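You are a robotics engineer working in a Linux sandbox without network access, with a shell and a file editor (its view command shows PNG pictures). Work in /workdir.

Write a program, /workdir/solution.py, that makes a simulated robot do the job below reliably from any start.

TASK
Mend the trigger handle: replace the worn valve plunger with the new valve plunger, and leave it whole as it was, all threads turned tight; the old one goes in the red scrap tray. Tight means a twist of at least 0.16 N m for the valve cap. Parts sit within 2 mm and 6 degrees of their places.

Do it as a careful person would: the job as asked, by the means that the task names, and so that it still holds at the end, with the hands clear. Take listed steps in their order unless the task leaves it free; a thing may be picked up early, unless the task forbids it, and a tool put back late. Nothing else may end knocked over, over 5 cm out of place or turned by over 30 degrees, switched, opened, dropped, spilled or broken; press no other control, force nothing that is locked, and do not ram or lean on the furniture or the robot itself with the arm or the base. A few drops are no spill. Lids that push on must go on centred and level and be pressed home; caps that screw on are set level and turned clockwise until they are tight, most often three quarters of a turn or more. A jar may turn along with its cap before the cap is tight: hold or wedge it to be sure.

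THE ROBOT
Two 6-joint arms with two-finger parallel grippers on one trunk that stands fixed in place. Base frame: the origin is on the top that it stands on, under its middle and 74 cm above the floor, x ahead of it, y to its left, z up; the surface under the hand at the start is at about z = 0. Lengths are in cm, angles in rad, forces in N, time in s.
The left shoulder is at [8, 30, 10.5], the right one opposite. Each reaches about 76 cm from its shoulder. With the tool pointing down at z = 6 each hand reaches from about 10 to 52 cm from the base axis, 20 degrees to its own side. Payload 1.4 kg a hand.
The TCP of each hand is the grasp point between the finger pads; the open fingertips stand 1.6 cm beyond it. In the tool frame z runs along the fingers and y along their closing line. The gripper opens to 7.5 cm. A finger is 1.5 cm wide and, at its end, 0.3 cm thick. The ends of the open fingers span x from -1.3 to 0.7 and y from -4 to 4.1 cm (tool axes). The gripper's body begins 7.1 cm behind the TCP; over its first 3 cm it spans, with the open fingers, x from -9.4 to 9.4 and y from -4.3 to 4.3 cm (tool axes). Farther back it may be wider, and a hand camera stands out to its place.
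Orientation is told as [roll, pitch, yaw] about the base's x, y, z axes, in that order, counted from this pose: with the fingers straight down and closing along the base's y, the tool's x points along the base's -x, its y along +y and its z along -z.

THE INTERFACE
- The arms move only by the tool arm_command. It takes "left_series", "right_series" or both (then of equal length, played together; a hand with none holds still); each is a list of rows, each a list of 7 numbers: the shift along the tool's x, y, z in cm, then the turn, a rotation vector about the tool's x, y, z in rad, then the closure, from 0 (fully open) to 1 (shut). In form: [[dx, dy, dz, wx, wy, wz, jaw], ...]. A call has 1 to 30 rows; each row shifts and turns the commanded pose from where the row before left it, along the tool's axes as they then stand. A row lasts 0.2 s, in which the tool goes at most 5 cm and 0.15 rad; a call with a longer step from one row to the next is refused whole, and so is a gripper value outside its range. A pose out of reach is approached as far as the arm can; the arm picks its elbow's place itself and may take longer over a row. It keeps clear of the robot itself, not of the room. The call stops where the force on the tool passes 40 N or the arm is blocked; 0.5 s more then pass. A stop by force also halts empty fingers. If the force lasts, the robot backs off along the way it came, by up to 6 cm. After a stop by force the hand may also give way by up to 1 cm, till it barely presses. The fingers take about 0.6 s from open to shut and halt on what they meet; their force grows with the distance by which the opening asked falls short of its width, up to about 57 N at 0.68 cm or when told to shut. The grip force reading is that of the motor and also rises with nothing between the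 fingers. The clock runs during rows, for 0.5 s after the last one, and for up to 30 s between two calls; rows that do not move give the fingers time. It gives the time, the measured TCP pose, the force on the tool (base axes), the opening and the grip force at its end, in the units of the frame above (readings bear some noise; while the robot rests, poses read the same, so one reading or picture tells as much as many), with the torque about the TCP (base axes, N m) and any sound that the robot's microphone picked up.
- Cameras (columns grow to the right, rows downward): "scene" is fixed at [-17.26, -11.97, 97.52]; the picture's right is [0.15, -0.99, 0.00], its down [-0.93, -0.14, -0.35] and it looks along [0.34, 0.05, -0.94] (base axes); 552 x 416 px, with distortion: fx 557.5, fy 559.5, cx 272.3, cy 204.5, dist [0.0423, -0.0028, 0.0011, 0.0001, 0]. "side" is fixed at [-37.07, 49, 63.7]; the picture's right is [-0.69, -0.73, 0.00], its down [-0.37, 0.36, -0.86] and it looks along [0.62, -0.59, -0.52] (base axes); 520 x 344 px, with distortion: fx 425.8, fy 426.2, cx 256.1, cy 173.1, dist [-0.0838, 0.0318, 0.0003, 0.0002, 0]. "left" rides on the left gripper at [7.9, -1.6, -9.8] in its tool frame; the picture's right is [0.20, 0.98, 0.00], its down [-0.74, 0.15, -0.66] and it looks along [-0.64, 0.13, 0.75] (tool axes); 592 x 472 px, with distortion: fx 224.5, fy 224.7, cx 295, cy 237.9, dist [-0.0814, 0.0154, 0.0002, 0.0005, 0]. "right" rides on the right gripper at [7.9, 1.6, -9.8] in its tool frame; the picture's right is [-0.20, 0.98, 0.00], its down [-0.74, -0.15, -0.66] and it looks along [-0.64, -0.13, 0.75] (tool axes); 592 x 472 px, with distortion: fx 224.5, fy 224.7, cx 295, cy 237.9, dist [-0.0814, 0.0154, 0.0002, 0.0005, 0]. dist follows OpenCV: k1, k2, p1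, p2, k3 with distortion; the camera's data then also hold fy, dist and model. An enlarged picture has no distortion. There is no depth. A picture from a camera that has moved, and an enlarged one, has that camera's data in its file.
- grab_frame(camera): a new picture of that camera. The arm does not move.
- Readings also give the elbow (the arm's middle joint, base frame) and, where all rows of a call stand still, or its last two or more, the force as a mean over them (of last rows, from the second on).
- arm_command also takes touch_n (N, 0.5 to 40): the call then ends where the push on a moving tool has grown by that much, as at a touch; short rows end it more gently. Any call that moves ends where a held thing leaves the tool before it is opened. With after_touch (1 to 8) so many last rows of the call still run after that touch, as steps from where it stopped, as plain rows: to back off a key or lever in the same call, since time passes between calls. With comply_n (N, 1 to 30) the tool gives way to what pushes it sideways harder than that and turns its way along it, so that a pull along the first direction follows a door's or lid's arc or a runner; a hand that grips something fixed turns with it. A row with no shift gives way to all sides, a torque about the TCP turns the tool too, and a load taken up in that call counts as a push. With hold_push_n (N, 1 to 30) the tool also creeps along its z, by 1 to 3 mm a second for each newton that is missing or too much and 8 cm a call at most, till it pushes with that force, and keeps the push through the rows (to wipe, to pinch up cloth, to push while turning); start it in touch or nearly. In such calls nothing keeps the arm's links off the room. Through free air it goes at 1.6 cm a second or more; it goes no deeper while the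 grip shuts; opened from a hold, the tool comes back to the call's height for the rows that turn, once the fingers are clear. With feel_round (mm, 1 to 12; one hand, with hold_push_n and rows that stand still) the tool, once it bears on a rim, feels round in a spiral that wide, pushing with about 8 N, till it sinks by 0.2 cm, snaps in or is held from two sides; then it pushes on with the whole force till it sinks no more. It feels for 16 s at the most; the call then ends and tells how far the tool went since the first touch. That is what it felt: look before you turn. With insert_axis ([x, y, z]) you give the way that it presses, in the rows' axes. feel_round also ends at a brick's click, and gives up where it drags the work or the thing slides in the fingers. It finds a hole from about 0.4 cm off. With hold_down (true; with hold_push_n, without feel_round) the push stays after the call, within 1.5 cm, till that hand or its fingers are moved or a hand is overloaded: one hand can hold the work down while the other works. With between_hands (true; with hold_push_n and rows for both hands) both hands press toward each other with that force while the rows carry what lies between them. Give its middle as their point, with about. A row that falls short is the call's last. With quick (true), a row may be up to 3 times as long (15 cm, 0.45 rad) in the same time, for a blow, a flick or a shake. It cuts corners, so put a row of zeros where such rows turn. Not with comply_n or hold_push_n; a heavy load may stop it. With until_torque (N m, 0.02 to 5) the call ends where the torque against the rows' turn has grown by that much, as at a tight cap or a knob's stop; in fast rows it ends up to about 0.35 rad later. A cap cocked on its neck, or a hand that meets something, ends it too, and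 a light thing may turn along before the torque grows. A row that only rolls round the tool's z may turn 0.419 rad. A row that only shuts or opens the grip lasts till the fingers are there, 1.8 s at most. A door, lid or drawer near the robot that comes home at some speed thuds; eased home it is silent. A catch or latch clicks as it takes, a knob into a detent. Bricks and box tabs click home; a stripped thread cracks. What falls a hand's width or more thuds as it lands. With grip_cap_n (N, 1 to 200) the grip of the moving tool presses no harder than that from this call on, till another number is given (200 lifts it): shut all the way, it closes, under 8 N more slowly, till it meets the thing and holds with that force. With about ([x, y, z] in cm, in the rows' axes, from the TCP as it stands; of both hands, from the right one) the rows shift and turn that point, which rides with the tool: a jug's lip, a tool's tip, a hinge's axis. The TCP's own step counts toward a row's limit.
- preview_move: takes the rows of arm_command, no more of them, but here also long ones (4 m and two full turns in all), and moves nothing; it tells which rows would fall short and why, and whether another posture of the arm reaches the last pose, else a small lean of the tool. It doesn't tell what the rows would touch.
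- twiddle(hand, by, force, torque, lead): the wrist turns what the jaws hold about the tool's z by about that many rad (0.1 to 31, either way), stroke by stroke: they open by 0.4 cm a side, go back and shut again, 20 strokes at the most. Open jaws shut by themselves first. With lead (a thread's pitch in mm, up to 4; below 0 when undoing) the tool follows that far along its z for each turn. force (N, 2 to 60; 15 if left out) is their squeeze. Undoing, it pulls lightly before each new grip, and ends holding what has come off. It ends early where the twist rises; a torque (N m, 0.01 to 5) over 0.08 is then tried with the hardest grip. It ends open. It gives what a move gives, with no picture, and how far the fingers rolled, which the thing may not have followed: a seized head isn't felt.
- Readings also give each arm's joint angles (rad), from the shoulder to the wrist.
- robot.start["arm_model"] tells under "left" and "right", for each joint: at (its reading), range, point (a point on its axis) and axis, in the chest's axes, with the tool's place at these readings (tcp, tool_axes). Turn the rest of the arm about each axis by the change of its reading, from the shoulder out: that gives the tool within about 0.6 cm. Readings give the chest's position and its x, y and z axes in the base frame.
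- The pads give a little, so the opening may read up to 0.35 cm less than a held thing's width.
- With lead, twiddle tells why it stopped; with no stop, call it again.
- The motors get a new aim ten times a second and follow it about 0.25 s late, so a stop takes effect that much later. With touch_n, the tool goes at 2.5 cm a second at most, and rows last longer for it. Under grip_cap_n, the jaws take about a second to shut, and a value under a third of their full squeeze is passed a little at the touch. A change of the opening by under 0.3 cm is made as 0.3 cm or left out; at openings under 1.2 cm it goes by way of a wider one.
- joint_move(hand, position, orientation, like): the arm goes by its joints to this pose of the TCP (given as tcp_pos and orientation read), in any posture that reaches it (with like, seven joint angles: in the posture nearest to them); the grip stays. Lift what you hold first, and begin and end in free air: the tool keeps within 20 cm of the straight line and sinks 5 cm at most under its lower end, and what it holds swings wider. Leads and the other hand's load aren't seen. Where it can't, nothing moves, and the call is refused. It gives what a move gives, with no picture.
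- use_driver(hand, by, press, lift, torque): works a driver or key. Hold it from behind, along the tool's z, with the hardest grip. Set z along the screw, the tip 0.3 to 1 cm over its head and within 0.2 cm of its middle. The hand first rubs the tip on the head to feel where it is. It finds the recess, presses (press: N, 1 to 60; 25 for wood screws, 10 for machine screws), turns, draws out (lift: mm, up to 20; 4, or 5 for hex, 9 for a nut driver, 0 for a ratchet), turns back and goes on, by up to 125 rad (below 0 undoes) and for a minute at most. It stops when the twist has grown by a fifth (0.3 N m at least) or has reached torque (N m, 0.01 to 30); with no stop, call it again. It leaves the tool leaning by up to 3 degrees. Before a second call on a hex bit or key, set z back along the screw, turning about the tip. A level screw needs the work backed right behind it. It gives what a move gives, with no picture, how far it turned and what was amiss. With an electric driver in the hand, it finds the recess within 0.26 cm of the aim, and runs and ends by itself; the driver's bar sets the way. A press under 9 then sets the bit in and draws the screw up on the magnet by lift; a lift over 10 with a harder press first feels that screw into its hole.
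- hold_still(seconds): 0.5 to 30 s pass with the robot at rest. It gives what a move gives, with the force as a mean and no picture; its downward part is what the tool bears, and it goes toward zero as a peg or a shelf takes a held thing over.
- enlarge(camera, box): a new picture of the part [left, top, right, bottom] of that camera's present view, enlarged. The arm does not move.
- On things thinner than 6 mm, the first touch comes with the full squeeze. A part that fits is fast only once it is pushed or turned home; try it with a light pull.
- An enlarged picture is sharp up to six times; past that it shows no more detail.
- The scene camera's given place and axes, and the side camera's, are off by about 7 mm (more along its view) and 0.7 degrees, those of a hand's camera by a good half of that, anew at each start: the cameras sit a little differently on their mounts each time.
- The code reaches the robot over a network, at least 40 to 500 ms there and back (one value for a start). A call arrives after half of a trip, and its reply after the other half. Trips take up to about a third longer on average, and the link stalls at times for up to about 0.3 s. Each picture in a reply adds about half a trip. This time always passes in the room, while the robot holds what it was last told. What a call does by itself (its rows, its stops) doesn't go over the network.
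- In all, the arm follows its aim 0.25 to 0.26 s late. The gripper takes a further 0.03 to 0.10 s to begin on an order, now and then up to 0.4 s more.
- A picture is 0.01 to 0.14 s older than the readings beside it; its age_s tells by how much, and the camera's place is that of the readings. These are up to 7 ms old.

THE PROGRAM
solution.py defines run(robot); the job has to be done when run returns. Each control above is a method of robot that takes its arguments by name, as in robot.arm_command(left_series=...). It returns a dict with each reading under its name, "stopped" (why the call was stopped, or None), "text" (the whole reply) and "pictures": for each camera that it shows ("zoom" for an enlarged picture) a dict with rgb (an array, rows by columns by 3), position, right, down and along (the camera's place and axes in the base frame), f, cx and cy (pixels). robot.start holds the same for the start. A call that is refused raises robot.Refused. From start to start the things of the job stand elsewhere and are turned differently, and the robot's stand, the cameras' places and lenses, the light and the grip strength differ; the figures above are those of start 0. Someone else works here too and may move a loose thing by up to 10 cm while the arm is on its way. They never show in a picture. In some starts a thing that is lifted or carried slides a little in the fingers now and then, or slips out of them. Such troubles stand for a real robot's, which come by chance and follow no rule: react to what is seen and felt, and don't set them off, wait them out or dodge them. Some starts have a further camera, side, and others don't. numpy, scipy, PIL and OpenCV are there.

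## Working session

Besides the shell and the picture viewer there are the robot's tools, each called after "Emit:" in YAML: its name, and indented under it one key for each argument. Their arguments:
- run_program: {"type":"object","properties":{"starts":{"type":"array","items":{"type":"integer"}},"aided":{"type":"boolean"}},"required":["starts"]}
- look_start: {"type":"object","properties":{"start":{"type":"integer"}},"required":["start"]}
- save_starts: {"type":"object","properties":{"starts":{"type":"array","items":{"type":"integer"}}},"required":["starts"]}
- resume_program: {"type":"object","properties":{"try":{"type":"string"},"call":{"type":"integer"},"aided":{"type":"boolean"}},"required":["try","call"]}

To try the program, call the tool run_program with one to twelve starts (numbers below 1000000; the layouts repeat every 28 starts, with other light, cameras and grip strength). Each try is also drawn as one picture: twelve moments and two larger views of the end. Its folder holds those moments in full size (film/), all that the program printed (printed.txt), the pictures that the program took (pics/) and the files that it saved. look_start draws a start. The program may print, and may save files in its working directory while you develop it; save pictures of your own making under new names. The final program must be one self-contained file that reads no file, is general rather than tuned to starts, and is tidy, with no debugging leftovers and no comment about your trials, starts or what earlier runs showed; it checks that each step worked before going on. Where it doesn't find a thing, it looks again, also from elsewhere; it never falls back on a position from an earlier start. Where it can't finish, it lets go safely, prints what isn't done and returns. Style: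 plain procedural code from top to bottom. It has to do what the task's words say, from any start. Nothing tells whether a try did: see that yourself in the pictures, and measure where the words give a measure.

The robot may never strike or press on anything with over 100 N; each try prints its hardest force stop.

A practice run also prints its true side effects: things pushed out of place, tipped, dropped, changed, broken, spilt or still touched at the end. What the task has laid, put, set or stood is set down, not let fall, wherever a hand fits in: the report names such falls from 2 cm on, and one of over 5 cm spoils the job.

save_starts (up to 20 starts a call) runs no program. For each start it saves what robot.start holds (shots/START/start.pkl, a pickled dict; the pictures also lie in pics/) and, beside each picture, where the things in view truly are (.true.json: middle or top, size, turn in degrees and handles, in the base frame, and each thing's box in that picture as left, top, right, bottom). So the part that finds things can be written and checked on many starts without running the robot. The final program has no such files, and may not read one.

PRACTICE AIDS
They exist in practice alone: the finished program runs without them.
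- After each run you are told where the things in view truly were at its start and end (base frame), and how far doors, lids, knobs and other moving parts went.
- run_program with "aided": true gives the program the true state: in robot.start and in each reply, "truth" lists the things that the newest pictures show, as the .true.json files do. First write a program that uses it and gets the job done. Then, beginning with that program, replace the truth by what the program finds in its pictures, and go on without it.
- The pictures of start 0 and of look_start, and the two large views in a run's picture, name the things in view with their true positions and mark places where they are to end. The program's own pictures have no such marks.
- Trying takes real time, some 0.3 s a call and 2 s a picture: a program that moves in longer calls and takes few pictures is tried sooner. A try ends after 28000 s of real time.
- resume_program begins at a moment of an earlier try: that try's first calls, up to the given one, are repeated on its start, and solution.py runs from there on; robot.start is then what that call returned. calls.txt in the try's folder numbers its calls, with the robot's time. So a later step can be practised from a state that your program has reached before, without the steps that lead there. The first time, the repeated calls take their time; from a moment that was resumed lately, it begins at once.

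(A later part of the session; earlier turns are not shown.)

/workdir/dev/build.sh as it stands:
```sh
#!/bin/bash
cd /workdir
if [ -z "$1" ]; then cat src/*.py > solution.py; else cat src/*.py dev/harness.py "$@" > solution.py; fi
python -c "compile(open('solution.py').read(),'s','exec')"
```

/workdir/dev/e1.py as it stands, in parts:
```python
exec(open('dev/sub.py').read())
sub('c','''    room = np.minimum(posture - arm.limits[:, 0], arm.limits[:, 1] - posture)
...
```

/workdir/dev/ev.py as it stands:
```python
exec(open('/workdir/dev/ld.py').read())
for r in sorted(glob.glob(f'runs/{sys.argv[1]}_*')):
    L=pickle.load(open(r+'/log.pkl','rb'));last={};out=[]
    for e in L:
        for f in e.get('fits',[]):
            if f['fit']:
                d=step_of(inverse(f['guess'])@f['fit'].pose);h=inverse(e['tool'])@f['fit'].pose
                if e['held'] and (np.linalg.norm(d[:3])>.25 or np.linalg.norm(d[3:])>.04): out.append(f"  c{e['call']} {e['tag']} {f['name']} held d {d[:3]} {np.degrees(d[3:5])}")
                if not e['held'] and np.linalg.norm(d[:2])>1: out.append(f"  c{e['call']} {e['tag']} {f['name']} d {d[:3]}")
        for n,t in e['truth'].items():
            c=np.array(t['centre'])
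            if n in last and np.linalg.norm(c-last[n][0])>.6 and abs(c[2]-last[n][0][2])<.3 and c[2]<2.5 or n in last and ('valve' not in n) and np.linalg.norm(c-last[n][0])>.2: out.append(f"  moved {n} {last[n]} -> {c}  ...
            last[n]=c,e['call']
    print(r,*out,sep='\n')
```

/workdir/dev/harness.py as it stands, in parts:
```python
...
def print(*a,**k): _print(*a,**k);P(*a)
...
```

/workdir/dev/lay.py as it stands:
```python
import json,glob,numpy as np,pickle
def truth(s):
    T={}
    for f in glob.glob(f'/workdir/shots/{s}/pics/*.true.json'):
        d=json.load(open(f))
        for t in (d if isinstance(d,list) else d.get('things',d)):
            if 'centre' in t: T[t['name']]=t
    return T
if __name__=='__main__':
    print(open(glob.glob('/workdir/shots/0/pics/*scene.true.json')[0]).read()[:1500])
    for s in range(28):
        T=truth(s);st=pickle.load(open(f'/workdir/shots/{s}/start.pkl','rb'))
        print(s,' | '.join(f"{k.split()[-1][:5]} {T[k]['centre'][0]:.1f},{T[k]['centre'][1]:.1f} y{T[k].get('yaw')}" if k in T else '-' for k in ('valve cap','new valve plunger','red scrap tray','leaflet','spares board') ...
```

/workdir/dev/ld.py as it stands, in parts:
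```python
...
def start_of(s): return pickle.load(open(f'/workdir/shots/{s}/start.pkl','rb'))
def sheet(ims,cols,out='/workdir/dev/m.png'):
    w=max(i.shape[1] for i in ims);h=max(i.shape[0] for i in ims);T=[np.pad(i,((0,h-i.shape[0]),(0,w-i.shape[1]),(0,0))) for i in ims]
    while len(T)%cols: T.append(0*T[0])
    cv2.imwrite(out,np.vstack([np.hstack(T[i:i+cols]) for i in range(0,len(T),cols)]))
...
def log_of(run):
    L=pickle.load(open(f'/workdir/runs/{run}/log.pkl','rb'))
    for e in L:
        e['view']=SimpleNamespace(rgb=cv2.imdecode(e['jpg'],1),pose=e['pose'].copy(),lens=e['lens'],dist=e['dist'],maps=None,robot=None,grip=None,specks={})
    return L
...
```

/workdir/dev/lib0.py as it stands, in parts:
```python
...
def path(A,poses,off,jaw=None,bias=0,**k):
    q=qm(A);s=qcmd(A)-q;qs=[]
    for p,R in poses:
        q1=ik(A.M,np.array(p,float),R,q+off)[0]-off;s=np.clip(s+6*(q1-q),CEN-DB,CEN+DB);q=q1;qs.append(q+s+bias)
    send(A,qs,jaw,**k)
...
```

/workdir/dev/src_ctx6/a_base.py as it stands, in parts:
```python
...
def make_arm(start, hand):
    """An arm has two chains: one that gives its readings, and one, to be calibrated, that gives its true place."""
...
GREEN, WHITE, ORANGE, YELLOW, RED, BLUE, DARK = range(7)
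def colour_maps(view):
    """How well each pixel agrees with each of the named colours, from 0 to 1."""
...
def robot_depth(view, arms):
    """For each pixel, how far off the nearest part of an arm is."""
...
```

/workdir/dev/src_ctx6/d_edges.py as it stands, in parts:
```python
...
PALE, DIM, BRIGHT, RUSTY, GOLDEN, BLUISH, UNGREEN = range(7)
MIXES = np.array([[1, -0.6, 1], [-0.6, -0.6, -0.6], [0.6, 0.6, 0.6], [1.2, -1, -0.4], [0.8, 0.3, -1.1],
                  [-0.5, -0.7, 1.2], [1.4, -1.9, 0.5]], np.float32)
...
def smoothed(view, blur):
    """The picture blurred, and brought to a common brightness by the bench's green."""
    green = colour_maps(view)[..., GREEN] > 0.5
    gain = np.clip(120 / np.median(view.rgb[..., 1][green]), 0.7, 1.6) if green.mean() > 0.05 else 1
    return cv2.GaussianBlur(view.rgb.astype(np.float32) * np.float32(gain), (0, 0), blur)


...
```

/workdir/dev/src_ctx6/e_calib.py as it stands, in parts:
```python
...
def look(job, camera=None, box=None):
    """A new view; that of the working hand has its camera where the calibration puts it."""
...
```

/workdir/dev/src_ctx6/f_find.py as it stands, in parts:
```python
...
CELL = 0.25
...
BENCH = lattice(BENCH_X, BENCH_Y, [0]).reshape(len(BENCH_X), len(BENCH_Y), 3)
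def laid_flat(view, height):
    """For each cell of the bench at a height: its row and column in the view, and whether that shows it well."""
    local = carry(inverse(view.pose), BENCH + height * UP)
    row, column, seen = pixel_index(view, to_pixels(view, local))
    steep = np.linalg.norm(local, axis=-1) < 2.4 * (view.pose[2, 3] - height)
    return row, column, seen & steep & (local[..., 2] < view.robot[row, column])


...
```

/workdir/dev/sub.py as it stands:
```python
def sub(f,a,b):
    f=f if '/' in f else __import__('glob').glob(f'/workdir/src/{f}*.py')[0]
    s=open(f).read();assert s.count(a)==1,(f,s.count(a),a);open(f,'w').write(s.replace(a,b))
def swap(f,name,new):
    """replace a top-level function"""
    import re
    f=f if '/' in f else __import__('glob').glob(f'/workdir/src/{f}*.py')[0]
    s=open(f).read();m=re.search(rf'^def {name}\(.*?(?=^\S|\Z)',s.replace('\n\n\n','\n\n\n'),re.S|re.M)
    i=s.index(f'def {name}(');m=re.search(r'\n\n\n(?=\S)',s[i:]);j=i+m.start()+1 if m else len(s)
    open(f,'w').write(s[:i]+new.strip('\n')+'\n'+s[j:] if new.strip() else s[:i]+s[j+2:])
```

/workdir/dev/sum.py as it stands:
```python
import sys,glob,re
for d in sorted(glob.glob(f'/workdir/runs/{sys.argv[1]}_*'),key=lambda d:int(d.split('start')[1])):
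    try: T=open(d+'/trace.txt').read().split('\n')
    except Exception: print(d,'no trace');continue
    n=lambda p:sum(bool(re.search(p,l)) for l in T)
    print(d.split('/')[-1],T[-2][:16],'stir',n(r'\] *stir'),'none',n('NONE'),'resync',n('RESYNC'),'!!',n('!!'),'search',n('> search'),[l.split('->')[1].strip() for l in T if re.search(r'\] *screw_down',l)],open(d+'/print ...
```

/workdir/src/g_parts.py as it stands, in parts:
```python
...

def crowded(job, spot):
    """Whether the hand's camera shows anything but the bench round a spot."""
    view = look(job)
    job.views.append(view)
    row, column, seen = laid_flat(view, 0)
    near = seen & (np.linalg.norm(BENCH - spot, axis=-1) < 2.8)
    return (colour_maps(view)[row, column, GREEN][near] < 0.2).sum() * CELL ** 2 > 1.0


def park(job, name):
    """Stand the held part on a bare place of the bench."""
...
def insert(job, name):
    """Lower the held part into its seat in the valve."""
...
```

```bash
cd /workdir && cat > dev/t50.py <<'EOF'
exec(open('/workdir/dev/ld.py').read())
ims=[]
for r in sorted(glob.glob('runs/018_*')):
    L=log_of(r.split('/')[1]);s=int(r.split('start')[1]);st=start_of(s);out=[]
    for e in L:
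        if e['tag'].endswith('crowded'):
            h=e['cam'];a=make_arm(st,h);o=make_arm(st,'left' if h=='right' else 'right')
            a.true=e['true'];a.angles=e['angles'];a.gap=e['gap'];a.held=e['held'];a.hold=e['hold'];v=e['view'];v.robot=robot_depth(v,[a,o])
            spot=(e['tool']@e['hold'])[:3,3]*[1,1,0]
            row,column,seen=laid_flat(v,0);near=seen&(np.linalg.norm(BENCH-spot,axis=-1)<2.8)
            ng=colour_maps(v)[row,column,GREEN]<.2;col=smoothed(v,.6)[row,column]
            tint=np.clip(col@MIXES[UNGREEN]/2+128,0,255).astype(np.uint8);ex=np.abs(tint.astype(float)-cv2.medianBlur(tint,21))
            out.append((round(near.sum()*CELL**2),round((ng&near).sum()*CELL**2,1),round((ng&near&(ex>14)).sum()*CELL**2,1),round((near&(col[...,0]>col[...,1]+10)).sum()*CELL**2,1)))
            if s==10 and len(ims)<4:
                im=v.rgb[:,:,::-1].copy();im[row[near&ng],column[near&ng]]=(255,0,255);ims.append(im)
    print(s,out)
sheet(ims,2)
EOF
python dev/t50.py
```

```text
1 [(22, np.float64(1.5), np.float64(1.3), np.float64(0.6)), (22, np.float64(1.5), np.float64(1.1), np.float64(0.4)), (21, np.float64(1.0), np.float64(0.4), np.float64(0.2)), (23, np.float64(0.0), np.float64(0.0), np.float64(0.0))]
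10 [(22, np.float64(1.6), np.float64(1.6), np.float64(0.4)), (21, np.float64(1.8), np.float64(1.6), np.float64(0.5)), (21, np.float64(1.4), np.float64(1.1), np.float64(0.3)), (22, np.float64(1.8), np.float64(0.9), np.float64(0.6)), (22, np.float64(1.8), np.float64(0.7), np.float64(0.8)), (21, np.float64(1.8), np.float64(1.4), np.float64(0.7)), (21, np.float64(2.4), np.float64(2.2), np.float64(1.1)), (21, np.float64(2.2), np.float64(1.9), np.float64(0.4)), (21, np.float64(4.4), np.float64(3.9), np.float64(2.5))]
11 [(20, np.float64(0.5), np.float64(0.2), np.float64(0.1)), (24, np.float64(0.0), np.float64(0.0), np.float64(0.0))]
13 [(20, np.float64(0.1), np.float64(0.0), np.float64(0.0)), (23, np.float64(0.0), np.float64(0.0), np.float64(0.0))]
2 [(21, np.float64(0.2), np.float64(0.1), np.float64(0.0)), (23, np.float64(0.0), np.float64(0.0), np.float64(0.0))]
3 [(21, np.float64(0.9), np.float64(0.6), np.float64(0.1)), (24, np.float64(0.0), np.float64(0.0), np.float64(0.0))]
4 [(21, np.float64(0.4), np.float64(0.1), np.float64(0.0)), (23, np.float64(0.0), np.float64(0.0), np.float64(0.0))]
5 [(21, np.float64(0.4), np.float64(0.2), np.float64(0.0)), (24, np.float64(0.0), np.float64(0.0), np.float64(0.0))]
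6 []
7 [(22, np.float64(0.4), np.float64(0.4), np.float64(0.0)), (23, np.float64(0.0), np.float64(0.0), np.float64(0.0))]
8 [(21, np.float64(0.4), np.float64(0.1), np.float64(0.0)), (24, np.float64(0.0), np.float64(0.0), np.float64(0.0))]
9 [(22, np.float64(0.6), np.float64(0.3), np.float64(0.0)), (24, np.float64(0.0), np.float64(0.0), np.float64(0.0))]
```

View /workdir/dev/m.png

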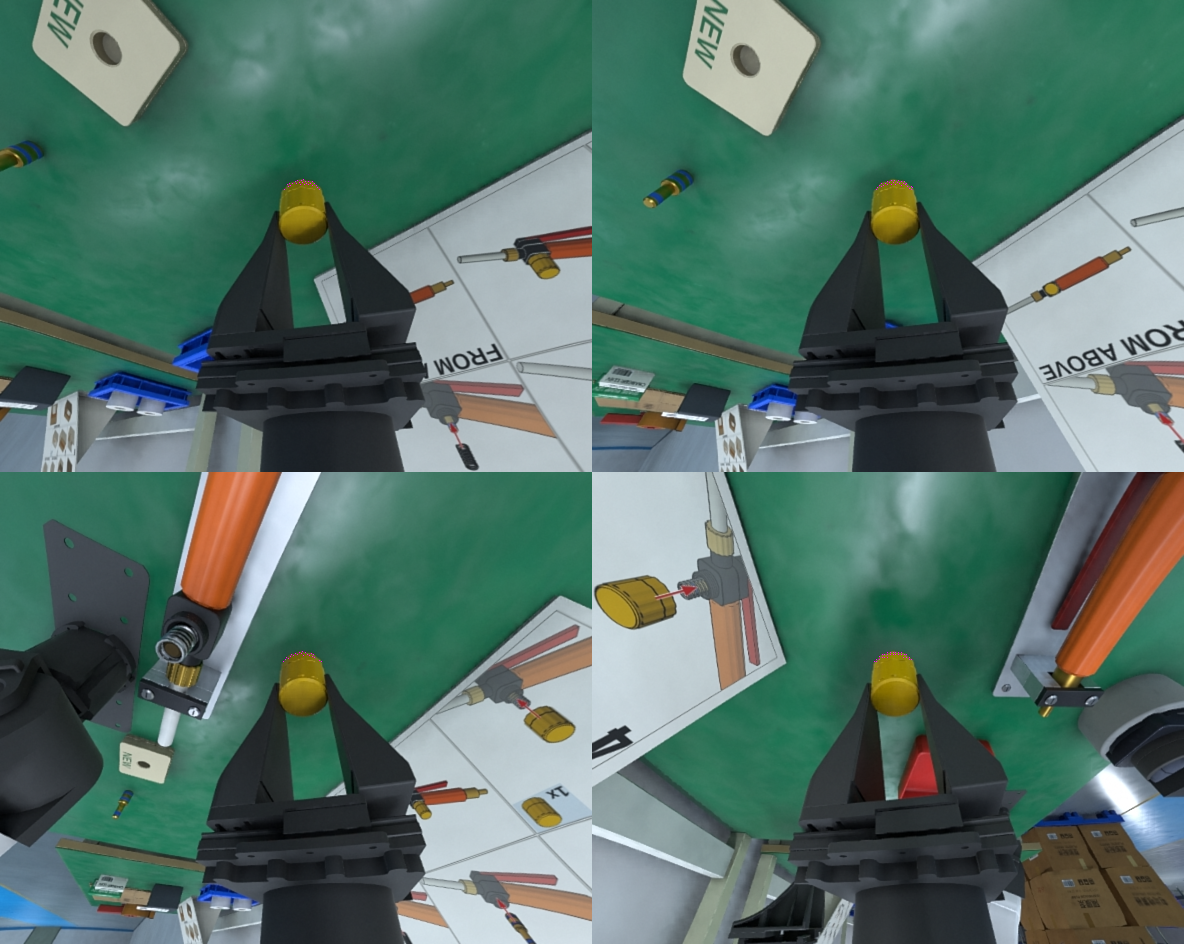

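```bash
cd /workdir && cat > dev/e2.py <<'EOF'
exec(open('dev/sub.py').read())
swap('g','crowded','''
def crowded(job, spot):
    """Whether the hand's camera shows anything but the bench round a spot."""
    view = look(job)
    view.robot = cv2.erode(view.robot, np.ones((21, 21)))
    job.views.append(view)
    row, column, seen = laid_flat(view, 0)
    near = seen & (np.linalg.norm(BENCH - spot, axis=-1) < 3)
    return (colour_maps(view)[row, column, GREEN][near] < 0.2).sum() * CELL ** 2 > 1.0
''')
EOF
python dev/e2.py; sed -i 's/v.robot=robot_depth(v,\[a,o\])/v.robot=cv2.erode(robot_depth(v,[a,o]),np.ones((21,21)))/; s/out.append((round(near.*$/out.append((round(near.sum()*CELL**2),float(round((ng\&near).sum()*CELL**2,1))))/' dev/t50.py; python dev/t50.py; python - <<'EOF'
import sys;sys.path.insert(0,'/workdir/dev')
from lay import truth
print([truth(s)['new valve plunger']['centre'][2] for s in range(40) if 'new valve plunger' in truth(s)])
print({k:{a:b for a,b in v.items() if a not in('box',)} for k,v in truth(0).items()})
EOF
dev/build.sh dev/none.py
```

```text
1 [(16, 0.0), (17, 0.0), (15, 0.0), (18, 0.0)]
10 [(16, 0.0), (16, 0.0), (15, 0.0), (16, 0.0), (16, 0.0), (16, 0.0), (16, 0.0), (15, 0.0), (15, 0.4)]
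11 [(14, 0.0), (19, 0.0)]
13 [(15, 0.0), (18, 0.0)]
2 [(16, 0.0), (18, 0.0)]
3 [(15, 0.0), (19, 0.0)]
4 [(16, 0.0), (18, 0.0)]
5 [(15, 0.0), (20, 0.0)]
6 []
7 [(17, 0.0), (19, 0.0)]
8 [(15, 0.0), (19, 0.0)]
9 [(17, 0.0), (19, 0.0)]
[2.3, 2.3, 2.3, 2.3, 2.3, 2.3, 2.3, 2.3, 2.3, 2.3, 2.3, 2.3, 2.3, 2.3, 2.3, 2.3, 2.3, 2.3, 2.3, 2.3, 2.3, 2.3, 2.3, 2.3, 2.3, 2.3, 2.3, 2.3, 2.3, 2.3, 2.3, 2.3, 2.3, 2.3, 2.3, 2.3, 2.3, 2.3, 2.3, 2.3]
{'new valve plunger': {'name': 'new valve plunger', 'centre': [22.5, -24.8, 2.3], 'size': [1.5, 1.5, 4.5], 'yaw': 138.0, 'tilt': 0, 'foot_top_z': [0.0, 4.5]}, 'valve cap': {'name': 'valve cap', 'centre': [14.5, -20.0, 7.6], 'size': [3.0, 3.0, 3.2], 'yaw': -90.0, 'tilt': 0, 'foot_top_z': [6.0, 9.2]}, 'leaflet': {'name': 'leaflet', 'centre': [40.9, -11.7, 13.3], 'size': [42.0, 19.3, 26.5], 'yaw': -81.0, 'tilt': 0, 'foot_top_z': [0.0, 26.5]}, 'spares board': {'name': 'spares board', 'centre': [12.0, -43.5, 0.8], 'size': [7.2, 6.0, 1.5], 'yaw': -90.0, 'tilt': 0, 'foot_top_z': [0.0, 1.5]}, 'red scrap tray': {'name': 'red scrap tray', 'centre': [17.3, 8.9, 1.5], 'size': [14.0, 10.0, 3.0], 'yaw': -115.0, 'tilt': 0, 'foot_top_z': [0.0, 3.0]}}
```

Emit:
run_program:
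  starts: [62,91,124,154,183,212,241,271,300,329,359,446]
  aided: false

```text
start 62: the program ran to its end; ended at 562 s after 297 calls; force stops 0; side effects: none; picture: runs/021_start62/film.png
truly, at the start (base frame, cm): new valve plunger middle [15.1, -6.6, 2.3], turned 76.0 degrees; valve cap middle [14.5, 10.0, 7.6], turned -90.0 degrees; red scrap tray top [19.7, 36.3, 0.4], turned -85.0 degrees; plain trigger housing middle [46.9, -40.9, 2.3], turned -91.0 degrees; returns bench stock tray middle [50.0, -41.0, 2.3], turned -89.0 degrees; plain trigger housing middle [53.1, -40.8, 2.3], turned -86.0 degrees; red scrap tray middle [19.7, 36.3, 1.5], turned -85.0 degrees; leaflet middle [39.0, 4.3, 13.3], turned -83.0 degrees; spares board middle [12.0, -13.5, 0.8], turned -90.0 degrees
truly, at the end (base frame, cm): new valve plunger middle [14.5, 10.0, 6.3], turned 57.0 degrees; valve spring middle [14.5, 10.1, 7.5], turned -91.0 degrees; valve cap middle [14.5, 10.0, 7.6], turned -35.0 degrees; worn valve plunger middle [19.1, 36.2, 2.7], turned 62.0 degrees; red scrap tray top [19.7, 36.3, 0.4], turned -85.0 degrees; plain trigger housing middle [46.9, -40.9, 2.3], turned -91.0 degrees; returns bench stock tray middle [50.0, -41.0, 2.3], turned -89.0 degrees; plain trigger housing middle [53.1, -40.8, 2.3], turned -86.0 degrees; leaflet middle [39.0, 4.3, 13.3], turned -83.0 degrees; spares board middle [12.0, -13.5, 0.8], turned -90.0 degrees; red scrap tray middle [19.7, 36.3, 1.5], turned -85.0 degrees

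start 91: the program ran to its end; ended at 234 s after 103 calls; force stops 0; side effects: none; picture: runs/021_start91/film.png
truly, at the start (base frame, cm): new valve plunger middle [16.8, 0.3, 2.3], turned 95.0 degrees; valve cap middle [39.2, -24.4, 7.6], turned 135.0 degrees; red scrap tray top [58.3, -47.6, 0.4], turned 108.0 degrees; leaflet middle [25.2, -53.6, 13.3], turned 140.0 degrees; red scrap tray middle [58.3, -47.6, 1.5], turned 108.0 degrees; spares board middle [24.4, -6.0, 0.8], turned 135.0 degrees
truly, at the end (base frame, cm): new valve plunger middle [16.8, 0.3, 2.3], turned 95.0 degrees; valve spring middle [32.1, -9.3, 0.7], turned -139.0 degrees; valve cap middle [34.9, -10.4, 1.5], turned -101.0 degrees; worn valve plunger middle [39.3, -24.4, 6.3], turned 135.0 degrees; red scrap tray top [58.3, -47.6, 0.4], turned 108.0 degrees; spares board middle [24.4, -6.0, 0.8], turned 135.0 degrees; red scrap tray middle [58.3, -47.6, 1.5], turned 108.0 degrees; leaflet middle [25.2, -53.6, 13.3], turned 140.0 degrees
Not done: the spring could not be drawn out

start 124: the program ran to its end; ended at 25 s after 12 calls; force stops 0; side effects: none; picture: runs/021_start124/film.png
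truly, at the start (base frame, cm): new valve plunger middle [8.0, -12.4, 2.3], turned 45.0 degrees; valve cap middle [39.2, -24.4, 7.6], turned 135.0 degrees; red scrap tray top [67.5, -37.4, 0.4], turned 108.0 degrees; leaflet middle [30.1, -47.6, 13.3], turned 122.0 degrees; spares board middle [24.4, -6.0, 0.8], turned 135.0 degrees; red scrap tray middle [67.5, -37.4, 1.5], turned 108.0 degrees
truly, at the end (base frame, cm): new valve plunger middle [8.0, -12.4, 2.3], turned 45.0 degrees; valve cap middle [39.2, -24.4, 7.6], turned 135.0 degrees; red scrap tray top [67.5, -37.4, 0.4], turned 108.0 degrees; spares board middle [24.4, -6.0, 0.8], turned 135.0 degrees; plain trigger housing middle [-19.7, -11.3, 2.3], turned 134.0 degrees; returns bench stock tray middle [-21.9, -13.4, 2.3], turned 137.0 degrees; plain trigger housing middle [-24.0, -15.7, 2.3], turned 139.0 degrees; leaflet middle [30.1, -47.6, 13.3], turned 122.0 degrees
Not done: the hand has no room to turn the cap

start 154: the program ran to its end; ended at 626 s after 288 calls; force stops 0; side effects: none; picture: runs/021_start154/film.png
truly, at the start (base frame, cm): new valve plunger middle [19.2, 15.5, 2.3], turned 128.0 degrees; valve cap middle [14.5, 20.0, 7.6], turned -90.0 degrees; red scrap tray top [10.6, 48.9, 0.4], turned -61.0 degrees; plain trigger housing middle [46.9, -30.9, 2.3], turned -91.0 degrees; returns bench stock tray middle [50.0, -31.0, 2.3], turned -89.0 degrees; plain trigger housing middle [53.1, -30.8, 2.3], turned -86.0 degrees; leaflet middle [46.1, 21.7, 13.3], turned -73.0 degrees; red scrap tray middle [10.6, 48.9, 1.5], turned -61.0 degrees; spares board middle [12.0, -3.5, 0.8], turned -90.0 degrees
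truly, at the end (base frame, cm): new valve plunger middle [14.5, 20.0, 6.3], turned 80.0 degrees; valve spring middle [14.4, 20.0, 7.5], turned -175.0 degrees; valve cap middle [14.5, 20.0, 7.6], turned -108.0 degrees; worn valve plunger middle [9.5, 49.9, 2.7], turned 41.0 degrees; red scrap tray top [10.6, 48.9, 0.4], turned -61.0 degrees; plain trigger housing middle [46.9, -30.9, 2.3], turned -91.0 degrees; returns bench stock tray middle [50.0, -31.0, 2.3], turned -89.0 degrees; plain trigger housing middle [53.1, -30.8, 2.3], turned -86.0 degrees; spares board middle [12.0, -3.5, 0.8], turned -90.0 degrees; leaflet middle [46.1, 21.7, 13.3], turned -73.0 degrees; red scrap tray middle [10.6, 48.9, 1.5], turned -61.0 degrees

start 183: the program ran to its end; ended at 582 s after 294 calls; force stops 0; side effects: none; picture: runs/021_start183/film.png
truly, at the start (base frame, cm): new valve plunger middle [19.4, -4.0, 2.3], turned -94.0 degrees; valve cap middle [14.5, 20.0, 7.6], turned -90.0 degrees; red scrap tray top [6.4, 49.6, 0.4], turned -97.0 degrees; plain trigger housing middle [46.9, -30.9, 2.3], turned -91.0 degrees; leaflet middle [42.3, 24.3, 13.3], turned -93.0 degrees; returns bench stock tray middle [50.0, -31.0, 2.3], turned -89.0 degrees; plain trigger housing middle [53.1, -30.8, 2.3], turned -86.0 degrees; red scrap tray middle [6.4, 49.6, 1.5], turned -97.0 degrees; spares board middle [12.0, -3.5, 0.8], turned -90.0 degrees
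truly, at the end (base frame, cm): new valve plunger middle [14.5, 20.0, 6.2], turned -76.0 degrees; valve spring middle [14.4, 20.0, 7.5], turned -102.0 degrees; valve cap middle [14.5, 20.0, 7.6], turned -47.0 degrees; worn valve plunger middle [7.5, 49.8, 2.7], turned 45.0 degrees; red scrap tray top [6.4, 49.6, 0.4], turned -97.0 degrees; plain trigger housing middle [46.9, -30.9, 2.3], turned -91.0 degrees; returns bench stock tray middle [50.0, -31.0, 2.3], turned -89.0 degrees; plain trigger housing middle [53.1, -30.8, 2.3], turned -86.0 degrees; spares board middle [12.0, -3.5, 0.8], turned -90.0 degrees; leaflet middle [42.3, 24.3, 13.3], turned -93.0 degrees; red scrap tray middle [6.4, 49.6, 1.5], turned -97.0 degrees

start 212: the program ran to its end; ended at 196 s after 92 calls; force stops 0; side effects: none; picture: runs/021_start212/film.png
truly, at the start (base frame, cm): new valve plunger middle [11.8, -18.4, 2.3], turned -46.0 degrees; valve cap middle [39.2, -24.4, 7.6], turned 135.0 degrees; red scrap tray top [60.5, -32.8, 0.4], turned 129.0 degrees; leaflet middle [30.6, -49.6, 13.3], turned 128.0 degrees; red scrap tray middle [60.5, -32.8, 1.5], turned 129.0 degrees; spares board middle [24.4, -6.0, 0.8], turned 135.0 degrees
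truly, at the end (base frame, cm): new valve plunger middle [11.8, -18.4, 2.3], turned -46.0 degrees; valve spring middle [39.2, -24.4, 7.5], turned 110.0 degrees; valve cap middle [16.4, -0.3, 1.6], turned -124.0 degrees; worn valve plunger middle [39.2, -24.4, 6.3], turned 135.0 degrees; red scrap tray top [60.5, -32.8, 0.4], turned 129.0 degrees; red scrap tray middle [60.5, -32.8, 1.5], turned 129.0 degrees; leaflet middle [30.6, -49.6, 13.3], turned 128.0 degrees; spares board middle [24.4, -6.0, 0.8], turned 135.0 degrees
Not done: the spring slipped out of the fingers

start 241: the program ran to its end; ended at 228 s after 110 calls; force stops 0; side effects: none; picture: runs/021_start241/film.png
truly, at the start (base frame, cm): new valve plunger middle [11.7, 3.7, 2.3], turned 92.0 degrees; valve cap middle [14.5, 20.0, 7.6], turned -90.0 degrees; red scrap tray top [17.4, 53.0, 0.4], turned -112.0 degrees; plain trigger housing middle [46.9, -30.9, 2.3], turned -91.0 degrees; returns bench stock tray middle [50.0, -31.0, 2.3], turned -89.0 degrees; plain trigger housing middle [53.1, -30.8, 2.3], turned -86.0 degrees; leaflet middle [46.7, 23.6, 13.3], turned -71.0 degrees; red scrap tray middle [17.4, 53.0, 1.5], turned -112.0 degrees; spares board middle [12.0, -3.5, 0.8], turned -90.0 degrees
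truly, at the end (base frame, cm): new valve plunger middle [11.7, 3.7, 2.3], turned 92.0 degrees; valve spring middle [23.9, 32.1, 1.3], turned -61.0 degrees; valve cap middle [23.7, 42.0, 1.6], turned 56.0 degrees; worn valve plunger middle [14.5, 20.0, 6.3], turned -95.0 degrees; red scrap tray top [17.4, 53.0, 0.4], turned -112.0 degrees; plain trigger housing middle [46.9, -30.9, 2.3], turned -91.0 degrees; returns bench stock tray middle [50.0, -31.0, 2.3], turned -89.0 degrees; plain trigger housing middle [53.1, -30.8, 2.3], turned -86.0 degrees; spares board middle [12.0, -3.5, 0.8], turned -90.0 degrees; leaflet middle [46.7, 23.6, 13.3], turned -71.0 degrees; red scrap tray middle [17.4, 53.0, 1.5], turned -112.0 degrees
Not done: the worn plunger slipped out of the fingers

start 271: the program ran to its end; ended at 587 s after 279 calls; force stops 0; side effects: none; picture: runs/021_start271/film.png
truly, at the start (base frame, cm): new valve plunger middle [20.9, -18.3, 2.3], turned 101.0 degrees; valve cap middle [14.5, -20.0, 7.6], turned -90.0 degrees; red scrap tray top [12.1, 11.7, 0.4], turned -96.0 degrees; leaflet middle [40.5, -27.3, 13.3], turned -71.0 degrees; spares board middle [12.0, -43.5, 0.8], turned -90.0 degrees; red scrap tray middle [12.1, 11.7, 1.5], turned -96.0 degrees
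truly, at the end (base frame, cm): new valve plunger middle [14.5, -20.0, 6.3], turned 54.0 degrees; valve spring middle [14.5, -20.1, 7.5], turned -119.0 degrees; valve cap middle [14.5, -20.0, 7.6], turned -145.0 degrees; worn valve plunger middle [12.5, 10.1, 2.7], turned -105.0 degrees; red scrap tray top [12.1, 11.7, 0.4], turned -96.0 degrees; leaflet middle [40.5, -27.3, 13.3], turned -71.0 degrees; spares board middle [12.0, -43.5, 0.8], turned -90.0 degrees; red scrap tray middle [12.1, 11.7, 1.5], turned -96.0 degrees

start 300: the program ran to its end; ended at 551 s after 298 calls; force stops 0; side effects: none; picture: runs/021_start300/film.png
truly, at the start (base frame, cm): new valve plunger middle [22.2, -1.0, 2.3], turned 24.0 degrees; valve cap middle [14.5, 20.0, 7.6], turned -90.0 degrees; red scrap tray top [16.7, 48.6, 0.4], turned -62.0 degrees; plain trigger housing middle [46.9, -30.9, 2.3], turned -91.0 degrees; leaflet middle [40.2, 21.2, 13.3], turned -103.0 degrees; returns bench stock tray middle [50.0, -31.0, 2.3], turned -89.0 degrees; plain trigger housing middle [53.1, -30.8, 2.3], turned -86.0 degrees; red scrap tray middle [16.7, 48.6, 1.5], turned -62.0 degrees; spares board middle [12.0, -3.5, 0.8], turned -90.0 degrees
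truly, at the end (base frame, cm): new valve plunger middle [14.5, 20.0, 6.2], turned 47.0 degrees; valve spring middle [14.4, 20.0, 7.5], turned -58.0 degrees; valve cap middle [14.5, 20.0, 7.6], turned -135.0 degrees; worn valve plunger middle [15.9, 49.0, 2.7], turned 11.0 degrees; red scrap tray top [16.7, 48.6, 0.4], turned -62.0 degrees; plain trigger housing middle [46.9, -30.9, 2.3], turned -91.0 degrees; returns bench stock tray middle [50.0, -31.0, 2.3], turned -89.0 degrees; plain trigger housing middle [53.1, -30.8, 2.3], turned -86.0 degrees; leaflet middle [40.2, 21.2, 13.3], turned -103.0 degrees; spares board middle [12.0, -3.5, 0.8], turned -90.0 degrees; red scrap tray middle [16.7, 48.6, 1.5], turned -62.0 degrees

start 329: the program ran to its end; ended at 646 s after 323 calls; force stops 0; side effects: none; picture: runs/021_start329/film.png
truly, at the start (base frame, cm): new valve plunger middle [22.9, -57.6, 2.3], turned 10.0 degrees; valve cap middle [14.5, -20.0, 7.6], turned -90.0 degrees; red scrap tray top [14.6, 6.8, 0.4], turned -92.0 degrees; leaflet middle [45.6, -26.6, 13.3], turned -94.0 degrees; spares board middle [12.0, -43.5, 0.8], turned -90.0 degrees; red scrap tray middle [14.6, 6.8, 1.5], turned -92.0 degrees
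truly, at the end (base frame, cm): new valve plunger middle [14.5, -20.0, 6.3], turned 102.0 degrees; valve spring middle [14.5, -20.0, 7.5], turned -65.0 degrees; valve cap middle [14.5, -20.0, 7.6], turned -54.0 degrees; worn valve plunger middle [15.2, 6.2, 2.7], turned -79.0 degrees; red scrap tray top [14.6, 6.8, 0.4], turned -92.0 degrees; spares board middle [12.0, -43.5, 0.8], turned -90.0 degrees; red scrap tray middle [14.6, 6.8, 1.5], turned -92.0 degrees; leaflet middle [45.6, -26.6, 13.3], turned -94.0 degrees

start 359: the program ran to its end; ended at 234 s after 121 calls; force stops 0; side effects: th worn is still touched; picture: runs/021_start359/film.png
truly, at the start (base frame, cm): new valve plunger middle [21.0, 1.4, 2.3], turned -43.0 degrees; valve cap middle [14.5, 20.0, 7.6], turned -90.0 degrees; red scrap tray top [7.1, 52.2, 0.4], turned -128.0 degrees; plain trigger housing middle [46.9, -30.9, 2.3], turned -91.0 degrees; returns bench stock tray middle [50.0, -31.0, 2.3], turned -89.0 degrees; plain trigger housing middle [53.1, -30.8, 2.3], turned -86.0 degrees; leaflet middle [46.0, 8.2, 13.3], turned -82.0 degrees; red scrap tray middle [7.1, 52.2, 1.5], turned -128.0 degrees; spares board middle [12.0, -3.5, 0.8], turned -90.0 degrees
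truly, at the end (base frame, cm): new valve plunger middle [21.0, 1.4, 2.3], turned -43.0 degrees; valve spring middle [27.7, 16.4, 1.3], turned -132.0 degrees; valve cap middle [32.0, 36.3, 1.6], turned 14.0 degrees; worn valve plunger middle [14.5, 20.1, 10.2], turned -90.0 degrees; red scrap tray top [7.1, 52.2, 0.4], turned -128.0 degrees; plain trigger housing middle [46.9, -30.9, 2.3], turned -91.0 degrees; returns bench stock tray middle [50.0, -31.0, 2.3], turned -89.0 degrees; plain trigger housing middle [53.1, -30.8, 2.3], turned -86.0 degrees; spares board middle [12.0, -3.5, 0.8], turned -90.0 degrees; leaflet middle [46.0, 8.2, 13.3], turned -82.0 degrees; red scrap tray middle [7.1, 52.2, 1.5], turned -128.0 degrees
Not done: the arm found no free way

start 446: the program ran to its end; ended at 413 s after 215 calls; force stops 0; side effects: th cap is still touched; picture: runs/021_start446/film.png
truly, at the start (base frame, cm): new valve plunger middle [10.3, -15.0, 2.3], turned -49.0 degrees; valve cap middle [14.5, 20.0, 7.6], turned -90.0 degrees; red scrap tray top [21.9, 51.1, 0.4], turned -111.0 degrees; plain trigger housing middle [46.9, -30.9, 2.3], turned -91.0 degrees; returns bench stock tray middle [50.0, -31.0, 2.3], turned -89.0 degrees; plain trigger housing middle [53.1, -30.8, 2.3], turned -86.0 degrees; red scrap tray middle [21.9, 51.1, 1.5], turned -111.0 degrees; leaflet middle [36.4, 8.6, 13.3], turned -92.0 degrees; spares board middle [12.0, -3.5, 0.8], turned -90.0 degrees
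truly, at the end (base frame, cm): new valve plunger middle [14.5, 20.0, 6.3], turned -105.0 degrees; valve spring middle [14.4, 20.0, 7.5], turned 63.0 degrees; valve cap middle [48.1, 32.7, 6.7], turned 31.0 degrees; worn valve plunger middle [22.5, 52.2, 2.7], turned 0.0 degrees; red scrap tray top [21.9, 51.1, 0.4], turned -111.0 degrees; plain trigger housing middle [46.9, -30.9, 2.3], turned -91.0 degrees; returns bench stock tray middle [50.0, -31.0, 2.3], turned -89.0 degrees; plain trigger housing middle [53.1, -30.8, 2.3], turned -86.0 degrees; leaflet middle [36.4, 8.6, 13.3], turned -92.0 degrees; red scrap tray middle [21.9, 51.1, 1.5], turned -111.0 degrees; spares board middle [12.0, -3.5, 0.8], turned -90.0 degrees
Not done: the arm found no free way
```

```bash
cd /workdir; for s in 91 212 241; do echo == $s; grep -v "roll_round\|twist_now" runs/021_start$s/trace.txt | tail -22 | cut -c1-230; done
```

```text
== 91
[158s c58] > park cap
[163s c59]  travel  -> None tcp [33.89 -7.56  7.16] tilt[ 1.  -0.1] slack [ -5  16 -33   0  15  19] gap 2.91 foot [33.89 -7.56  4.66] tilt[ 0.2 -0.1]
[163s c60]  crowded [34. -8.  0.] -> False 
[163s c61]  fit cap share 0.86 n 138 at [33.89 -7.56  4.66] tilt[ 0.2 -0. ] d [ 0.    0.   -0.01] 
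[168s c63]  RESYNC
[170s c65]   RESYNC
[173s c67]   RESYNC
[173s c67]  settle 0.15 2 -> 1.16 tcp [33.39 -8.15  4.19] tilt[ 0.2 -0.7] slack [0 0 0 0 0 0] gap 2.91 foot [33.35 -8.17  1.68] tilt[1.1 0.5]
[174s c68]  lower 0.70 -0.70 -> 1.49 tcp [33.43 -8.22  4.  ] tilt[ 0.1 -0.9] slack [ -6  30  46 -65  16 -20] gap 2.91 foot [33.39 -8.25  1.49] tilt[1.2 0.7]
[180s c71] park cap -> None 
[180s c71] > take_from_valve spring
[184s c73]  travel  -> None tcp [ 39.32 -24.48  11.85] tilt[-0.4 -0.4] slack [  3 -30  15  16 -16 -13] gap 3.5
[191s c78]  settle  -> 0.06 tcp [ 39.24 -24.18   9.13] tilt[-0.2 -0.1] slack [ -8 -32  25 -17  -6  -2] gap 3.5
[198s c81]  close_on spring 3.00 -> False tcp [ 39.25 -24.16  12.05] tilt[-0.1 -0.2] slack [  1 -26 -23  15  -8  -4] gap 3.5
[199s c82]  travel  -> None tcp [ 39.24 -24.2   12.3 ] tilt[0.3 0.1] slack [ -6 -22 -22   9 -18  -3] gap 3.5
[209s c89]  settle  -> 0.06 tcp [ 39.33 -24.22   9.13] tilt[ 0.1 -0. ] slack [ -4 -21  13   1  -4   1] gap 3.5
[216s c92]  close_on spring 3.00 -> False tcp [ 39.37 -24.16  12.14] tilt[ 0.1 -0.1] slack [ -2 -16 -20  13  -5  -3] gap 3.53
[218s c93]  travel  -> None tcp [ 39.37 -24.1   12.17] tilt[0.1 0.2] slack [  1 -23  17   6 -14  -9] gap 3.53
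[227s c100]  settle  -> 0.09 tcp [ 39.36 -24.27   9.09] tilt[ 0.2 -0.2] slack [ -1  -5 -17   8   8  -1] gap 3.53
[234s c103]  close_on spring 3.00 -> False tcp [ 39.42 -24.34  11.87] tilt[ 0.2 -0.2] slack [ -3 -20 -25  21   8  -5] gap 3.5
[234s c103] Not done: the spring could not be drawn out
[234s c103] END
== 212
[42s c22]  travel  -> None tcp [ 39.   -24.33  11.68] tilt[-0.1 -0.4] slack [ -2  18 -24  -8   6  18] gap 5.0
[44s c23]  settle 0.12 3 -> 0.10 tcp [ 39.1  -24.28   8.9 ] tilt[-0.1 -0.2] slack [  4  18  15 -14 -14   9] gap 5.0
[61s c30]  settle 0.12 3 -> 0.21 tcp [ 39.16 -24.17   9.2 ] tilt[ 0.6 -0.2] slack [ -1 -19   4  -4   6   5] gap 4.76
[81s c39]  settle 0.12 3 -> 0.15 tcp [ 39.22 -24.09   9.14] tilt[ 0.2 -0.1] slack [-4 23  6 -2  3 -2] gap 4.8
[98s c45]  settle 0.12 3 -> 0.09 tcp [ 39.14 -24.1    9.17] tilt[ 0.  -0.1] slack [ -4 -25  13 -11  11  23] gap 4.8
[115s c51]  settle 0.12 3 -> 0.11 tcp [ 39.1  -24.1    9.35] tilt[ 0.  -0.1] slack [ -4 -24  16 -14  11  21] gap 4.8
[132s c58]  settle 0.12 3 -> 0.04 tcp [ 39.15 -24.21   9.38] tilt[-0.  -0.1] slack [ -6 -13   6  -7   3  -2] gap 4.8
[150s c64]  settle 0.12 3 -> 0.10 tcp [ 39.13 -24.18   9.38] tilt[-0.  -0.2] slack [ -4 -26  16 -13   4  21] gap 4.8
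[160s c69]  fit cap share 0.90 n 143 at [ 39.09 -24.23   9.72] tilt[0.2 0.8] d [-0.03  0.04  0.14] 
[160s c69] unscrew  -> None 
[160s c69] > park cap
[165s c70]  travel  -> None tcp [15.85  0.14  7.86] tilt[-0.1  0.5] slack [  2  14  20 -11  -2  19] gap 2.88 foot [15.83  0.21  5.1 ] tilt[0.6 0. ]
[165s c71]  crowded [16.  0.  0.] -> False 
[165s c72]  fit cap share 0.88 n 142 at [15.81  0.14  5.1 ] tilt[ 0.4 -0.4] d [-0.02 -0.07 -0.  ] 
[170s c75]  settle 0.15 2 -> 0.21 tcp [15.89 -0.09  3.33] tilt[ 0.  -0.4] slack [ -2 -33   4 -29   6  -1] gap 2.88 foot [15.86 -0.13  0.57] tilt[0.2 0.5]
[174s c78]  lower 0.70 -0.70 -> 0.50 tcp [15.95  0.05  3.27] tilt[ 0.2 -0. ] slack [ -1  26  36 -52  15  11] gap 2.88 foot [15.93  0.03  0.5 ] tilt[0.1 0. ]
[178s c81] park cap -> None 
[178s c81] > take_from_valve spring
[183s c83]  travel  -> None tcp [ 38.99 -24.46  11.92] tilt[-0.4 -0.7] slack [  3  18 -21   9   4   0] gap 3.48
[191s c90]  settle  -> 0.20 tcp [ 39.2  -24.18   9.27] tilt[ 0.3 -0. ] slack [ -3   9 -18  10  -2  -1] gap 3.48
[196s c92] Not done: the spring slipped out of the fingers
[196s c92] END
== 241
[163s c70]  settle 0.15 2 -> 0.13 tcp [23.87 41.93  3.46] tilt[-0.1 -0.5] slack [ -1  12 -22  -5 -14   0] gap 2.91 foot [23.86 41.97  0.71] tilt[ 0.3 -0. ]
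[168s c75]  lower 0.70 -0.70 -> -0.31 tcp [23.91 42.01  2.45] tilt[ 0.1 -0.5] slack [ -3  19  26 -36  -6  23] gap 2.91 foot [23.91 42.05 -0.31] tilt[ 0.1 -0. ]
[173s c78] park cap -> None 
[173s c78] > take_from_valve spring
[180s c80]  travel  -> None tcp [14.6  19.75 12.09] tilt[-0.6 -0.1] slack [ 12   4  20 -17  -3 -10] gap 3.52
[187s c86]  settle  -> 0.03 tcp [14.63 19.85  9.1 ] tilt[-0.  0.] slack [  6  -5  18 -12   2   5] gap 3.52
[192s c89]   fit spring NONE 
[192s c90]   fit spring share 0.51 n 75 at [14.67 19.92  9.25] tilt[-0.1 -0.5] d [0.03 0.01 0.02] 
[192s c90]  close_on spring 3.00 -> True tcp [14.64 19.91 12.13] tilt[-0.1  0. ] slack [  3   0 -19  10   4  -7] gap 1.28 foot [14.67 19.92  9.25] tilt[-0.1 -0.5]
[192s c90] take_from_valve spring -> None 
[192s c90] > park spring
[201s c91]  travel  -> None tcp [23.76 31.86  8.31] tilt[ 0.1 -0.5] slack [ -8  17  14 -23 -14 -19] gap 1.28 foot [23.79 31.87  5.43] tilt[-0.1 -0. ]
[201s c92]  crowded [24. 32.  0.] -> False 
[201s c93]  fit spring share 0.79 n 109 at [23.86 31.84  5.36] tilt[-0.4 -0.2] d [ 0.07 -0.03 -0.07] 
[208s c96]  settle 0.15 2 -> 0.13 tcp [23.96 32.16  3.65] tilt[-0.3 -0.6] slack [  9 -21 -19  13  -3  -1] gap 1.28 foot [24.04 32.13  0.7 ] tilt[ 0.1 -0.1]
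[213s c101]  lower 0.70 -0.70 -> -0.31 tcp [24.17 32.02  2.64] tilt[ 0.2 -0.7] slack [  2  17  25 -26 -12 -12] gap 1.28 foot [24.28 31.98 -0.31] tilt[-0.5  0.1]
[218s c104] park spring -> None 
[218s c104] > take_from_valve worn plunger
[221s c106]  travel  -> None tcp [14.55 19.75 12.83] tilt[-0.2 -0.8] slack [ 12 -16 -20  14  -1  24] gap 2.98
[225s c108]  settle  -> 0.04 tcp [14.63 19.85  8.83] tilt[0.  0.1] slack [ -7 -21  20  -8   7 -17] gap 2.98
[228s c110] Not done: the worn plunger slipped out of the fingers
[228s c110] END
```

```bash
cd /workdir && for s in 124 359 446; do echo == $s; grep -v "roll_round\|twist_now" runs/021_start$s/trace.txt | tail -14 | cut -c1-230; done; python dev/sum.py 021; python dev/ev.py 021
```

```text
== 124
[8s c3]  travel  -> None tcp [ 39.07 -24.39  19.77] tilt[21.2  3.8] slack [  6 -21  20 -22  12 -22] gap 7.5
[11s c5]  travel  -> None tcp [ 33.2  -32.49  13.94] tilt[ 5.  -0.7] slack [  4 -19  15   8 -11 -11] gap 7.5
[17s c7]  travel  -> None tcp [ 39.15 -24.38  19.94] tilt[21.9  3.7] slack [ -5  13 -17 -17 -15  18] gap 7.5
[20s c9]  travel  -> None tcp [ 30.97 -19.07  13.88] tilt[5.  2.4] slack [  7 -10   3  12  13  20] gap 7.5
[20s c10] cal right [-0.  -0.3  0.1  5.9  0.3 -2.5] H [ 39.14 -24.35   2.36] [1.2 1.3 2.1 0.9 1.6] 
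[20s c10] > search new plunger
[25s c11]   travel  -> None tcp [  7.87 -12.03  11.19] tilt[0.  0.1] slack [ 14 -13  15   5  14  -9] gap 7.5
[25s c11]  lookout [  7.66 -12.06   0.  ] -> True 
[25s c12]   fit new plunger share 0.95 n 159 at [  7.67 -11.97   0.43] tilt[ 2.2 -1. ] d [0.01 0.09 0.43] 
[25s c12]  sight new plunger -> True 
[25s c12] search new plunger -> None 
[25s c12] > unscrew 
[25s c12] Not done: the hand has no room to turn the cap
[25s c12] END
== 359
[201s c97]  crowded [28. 16.  0.] -> False 
[201s c98]  fit spring share 0.75 n 112 at [28.11 15.82  5.03] tilt[-0.4 -0. ] d [ 0.01  0.   -0.01] 
[208s c101]  settle 0.15 2 -> 0.17 tcp [27.89 16.1   3.64] tilt[-0.8  1.3] slack [ -1 -19 -10  -6  -4  -5] gap 1.32 foot [27.91 16.1   0.57] tilt[ 0.5 -0.4]
[213s c106]  lower 0.70 -0.70 -> -0.18 tcp [27.98 16.02  2.89] tilt[-0.4  1. ] slack [  1  17  27 -35  -3 -22] gap 1.31 foot [28.02 16.   -0.18] tilt[ 0. -0.]
[218s c109] park spring -> None 
[218s c109] > take_from_valve worn plunger
[221s c111]  travel  -> None tcp [14.69 19.83 12.78] tilt[ 0.4 -0.2] slack [  9  -9  15  13 -16  22] gap 3.01
[229s c118]  settle  -> 0.12 tcp [14.66 19.79  8.93] tilt[ 0. -0.] slack [ -5 -17 -16  -6  -4   1] gap 3.01
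[234s c121]   fit worn plunger share 0.72 n 89 at [14.53 19.99  7.86] tilt[ 0.7 -0.3] d [ 0.09 -0.04 -0.02] 
[234s c121]  close_on worn plunger 3.85 -> True tcp [14.55 19.93 12.82] tilt[-0.3  0.2] slack [ -5   7 -17   4  -1   4] gap 0.76 foot [14.53 19.99  7.86] tilt[ 0.7 -0.3]
[234s c121] take_from_valve worn plunger -> None 
[234s c121] > scrap worn plunger
[234s c121] Not done: the arm found no free way
[234s c121] END
== 446
[375s c198]   fit cap share 0.86 n 150 at [43.79 32.63 -0.08] tilt[0.8 0.7] d [-0.31  0.03 -0.08] 
[375s c198]  sight cap -> True 
[385s c200]  travel  -> None tcp [43.46 32.54  8.14] tilt[-0.4  0.1] slack [  3  16  13   8 -15 -12] gap 5.36
[385s c201]   fit cap share 0.82 n 143 at [43.84 32.52  0.03] tilt[-0.   1.2] d [ 0.05 -0.1   0.1 ] 
[385s c201]  sight cap -> True 
[388s c203]   fit cap share 0.90 n 157 at [43.89 32.57 -0.08] tilt[-0.   1.3] d [ 0.06  0.05 -0.1 ] 
[388s c203]  sight cap -> True 
[393s c206]  settle 0.08 -> 0.13 tcp [43.89 32.58  2.69] tilt[-0.1  0.1] slack [-11 -29 -11   4 -13   3] gap 5.36
[399s c209]   fit cap share 0.91 n 138 at [44.02 32.67  5.1 ] tilt[0.  1.5] d [0.   0.07 0.05] 
[399s c209]  close_on cap 5.30 -> True tcp [44.04 32.62  7.85] tilt[-0.3  0.1] slack [  2 -36 -13   7 -14  10] gap 2.89 foot [44.02 32.67  5.1 ] tilt[0.  1.5]
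[399s c209] take_from_bench cap -> None 
[399s c209] > insert cap
[413s c215] Not done: the arm found no free way
[413s c215] END
021_start62 [562s c297] END stir 0 none 5 resync 0 !! 0 search 1 ['19.00'] 
021_start91 [234s c103] END stir 0 none 0 resync 3 !! 0 search 1 [] Not done: the spring could not be drawn out
021_start124 [25s c12] END stir 0 none 0 resync 0 !! 0 search 1 [] Not done: the hand has no room to turn the cap
021_start154 [626s c288] END stir 0 none 1 resync 0 !! 0 search 1 ['19.00'] 
021_start183 [582s c294] END stir 0 none 2 resync 0 !! 0 search 1 ['19.00'] 
021_start212 [196s c92] END stir 0 none 0 resync 0 !! 0 search 1 [] Not done: the spring slipped out of the fingers
021_start241 [228s c110] END stir 0 none 1 resync 0 !! 0 search 1 [] Not done: the worn plunger slipped out of the fingers
021_start271 [587s c279] END stir 0 none 0 resync 0 !! 0 search 1 ['19.00'] 
021_start300 [551s c298] END stir 0 none 0 resync 0 !! 0 search 1 ['19.00'] 
021_start329 [646s c323] END stir 2 none 0 resync 0 !! 0 search 1 ['19.00'] 
021_start359 [234s c121] END stir 0 none 0 resync 0 !! 0 search 1 [] Not done: the arm found no free way
021_start446 [413s c215] END stir 0 none 1 resync 0 !! 0 search 1 [] Not done: the arm found no free way
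runs/021_start124
runs/021_start154
  c200 insert cap held d [-0.06  0.   -0.26] [-0.02  0.25]
runs/021_start183
  c201 take_from_bench/sight cap d [ 1.11 -0.28  0.46]
runs/021_start212
runs/021_start241
runs/021_start271
runs/021_start300
runs/021_start329
  c20 search/sight new plunger d [-0.19 -1.29  0.42]
  c200 insert spring held d [0.09 0.   0.06] [ 0.13 -2.68]
runs/021_start359
runs/021_start446
  c140 take_from_bench/close_on new plunger held d [-0.27  0.03  0.07] [-0.23  0.95]
runs/021_start62
  c209 insert cap held d [-0.04  0.02 -0.52] [0.45 0.24]
runs/021_start91
  c58 unscrew cap held d [-0.01  0.04  0.4 ] [1.16 0.39]
```

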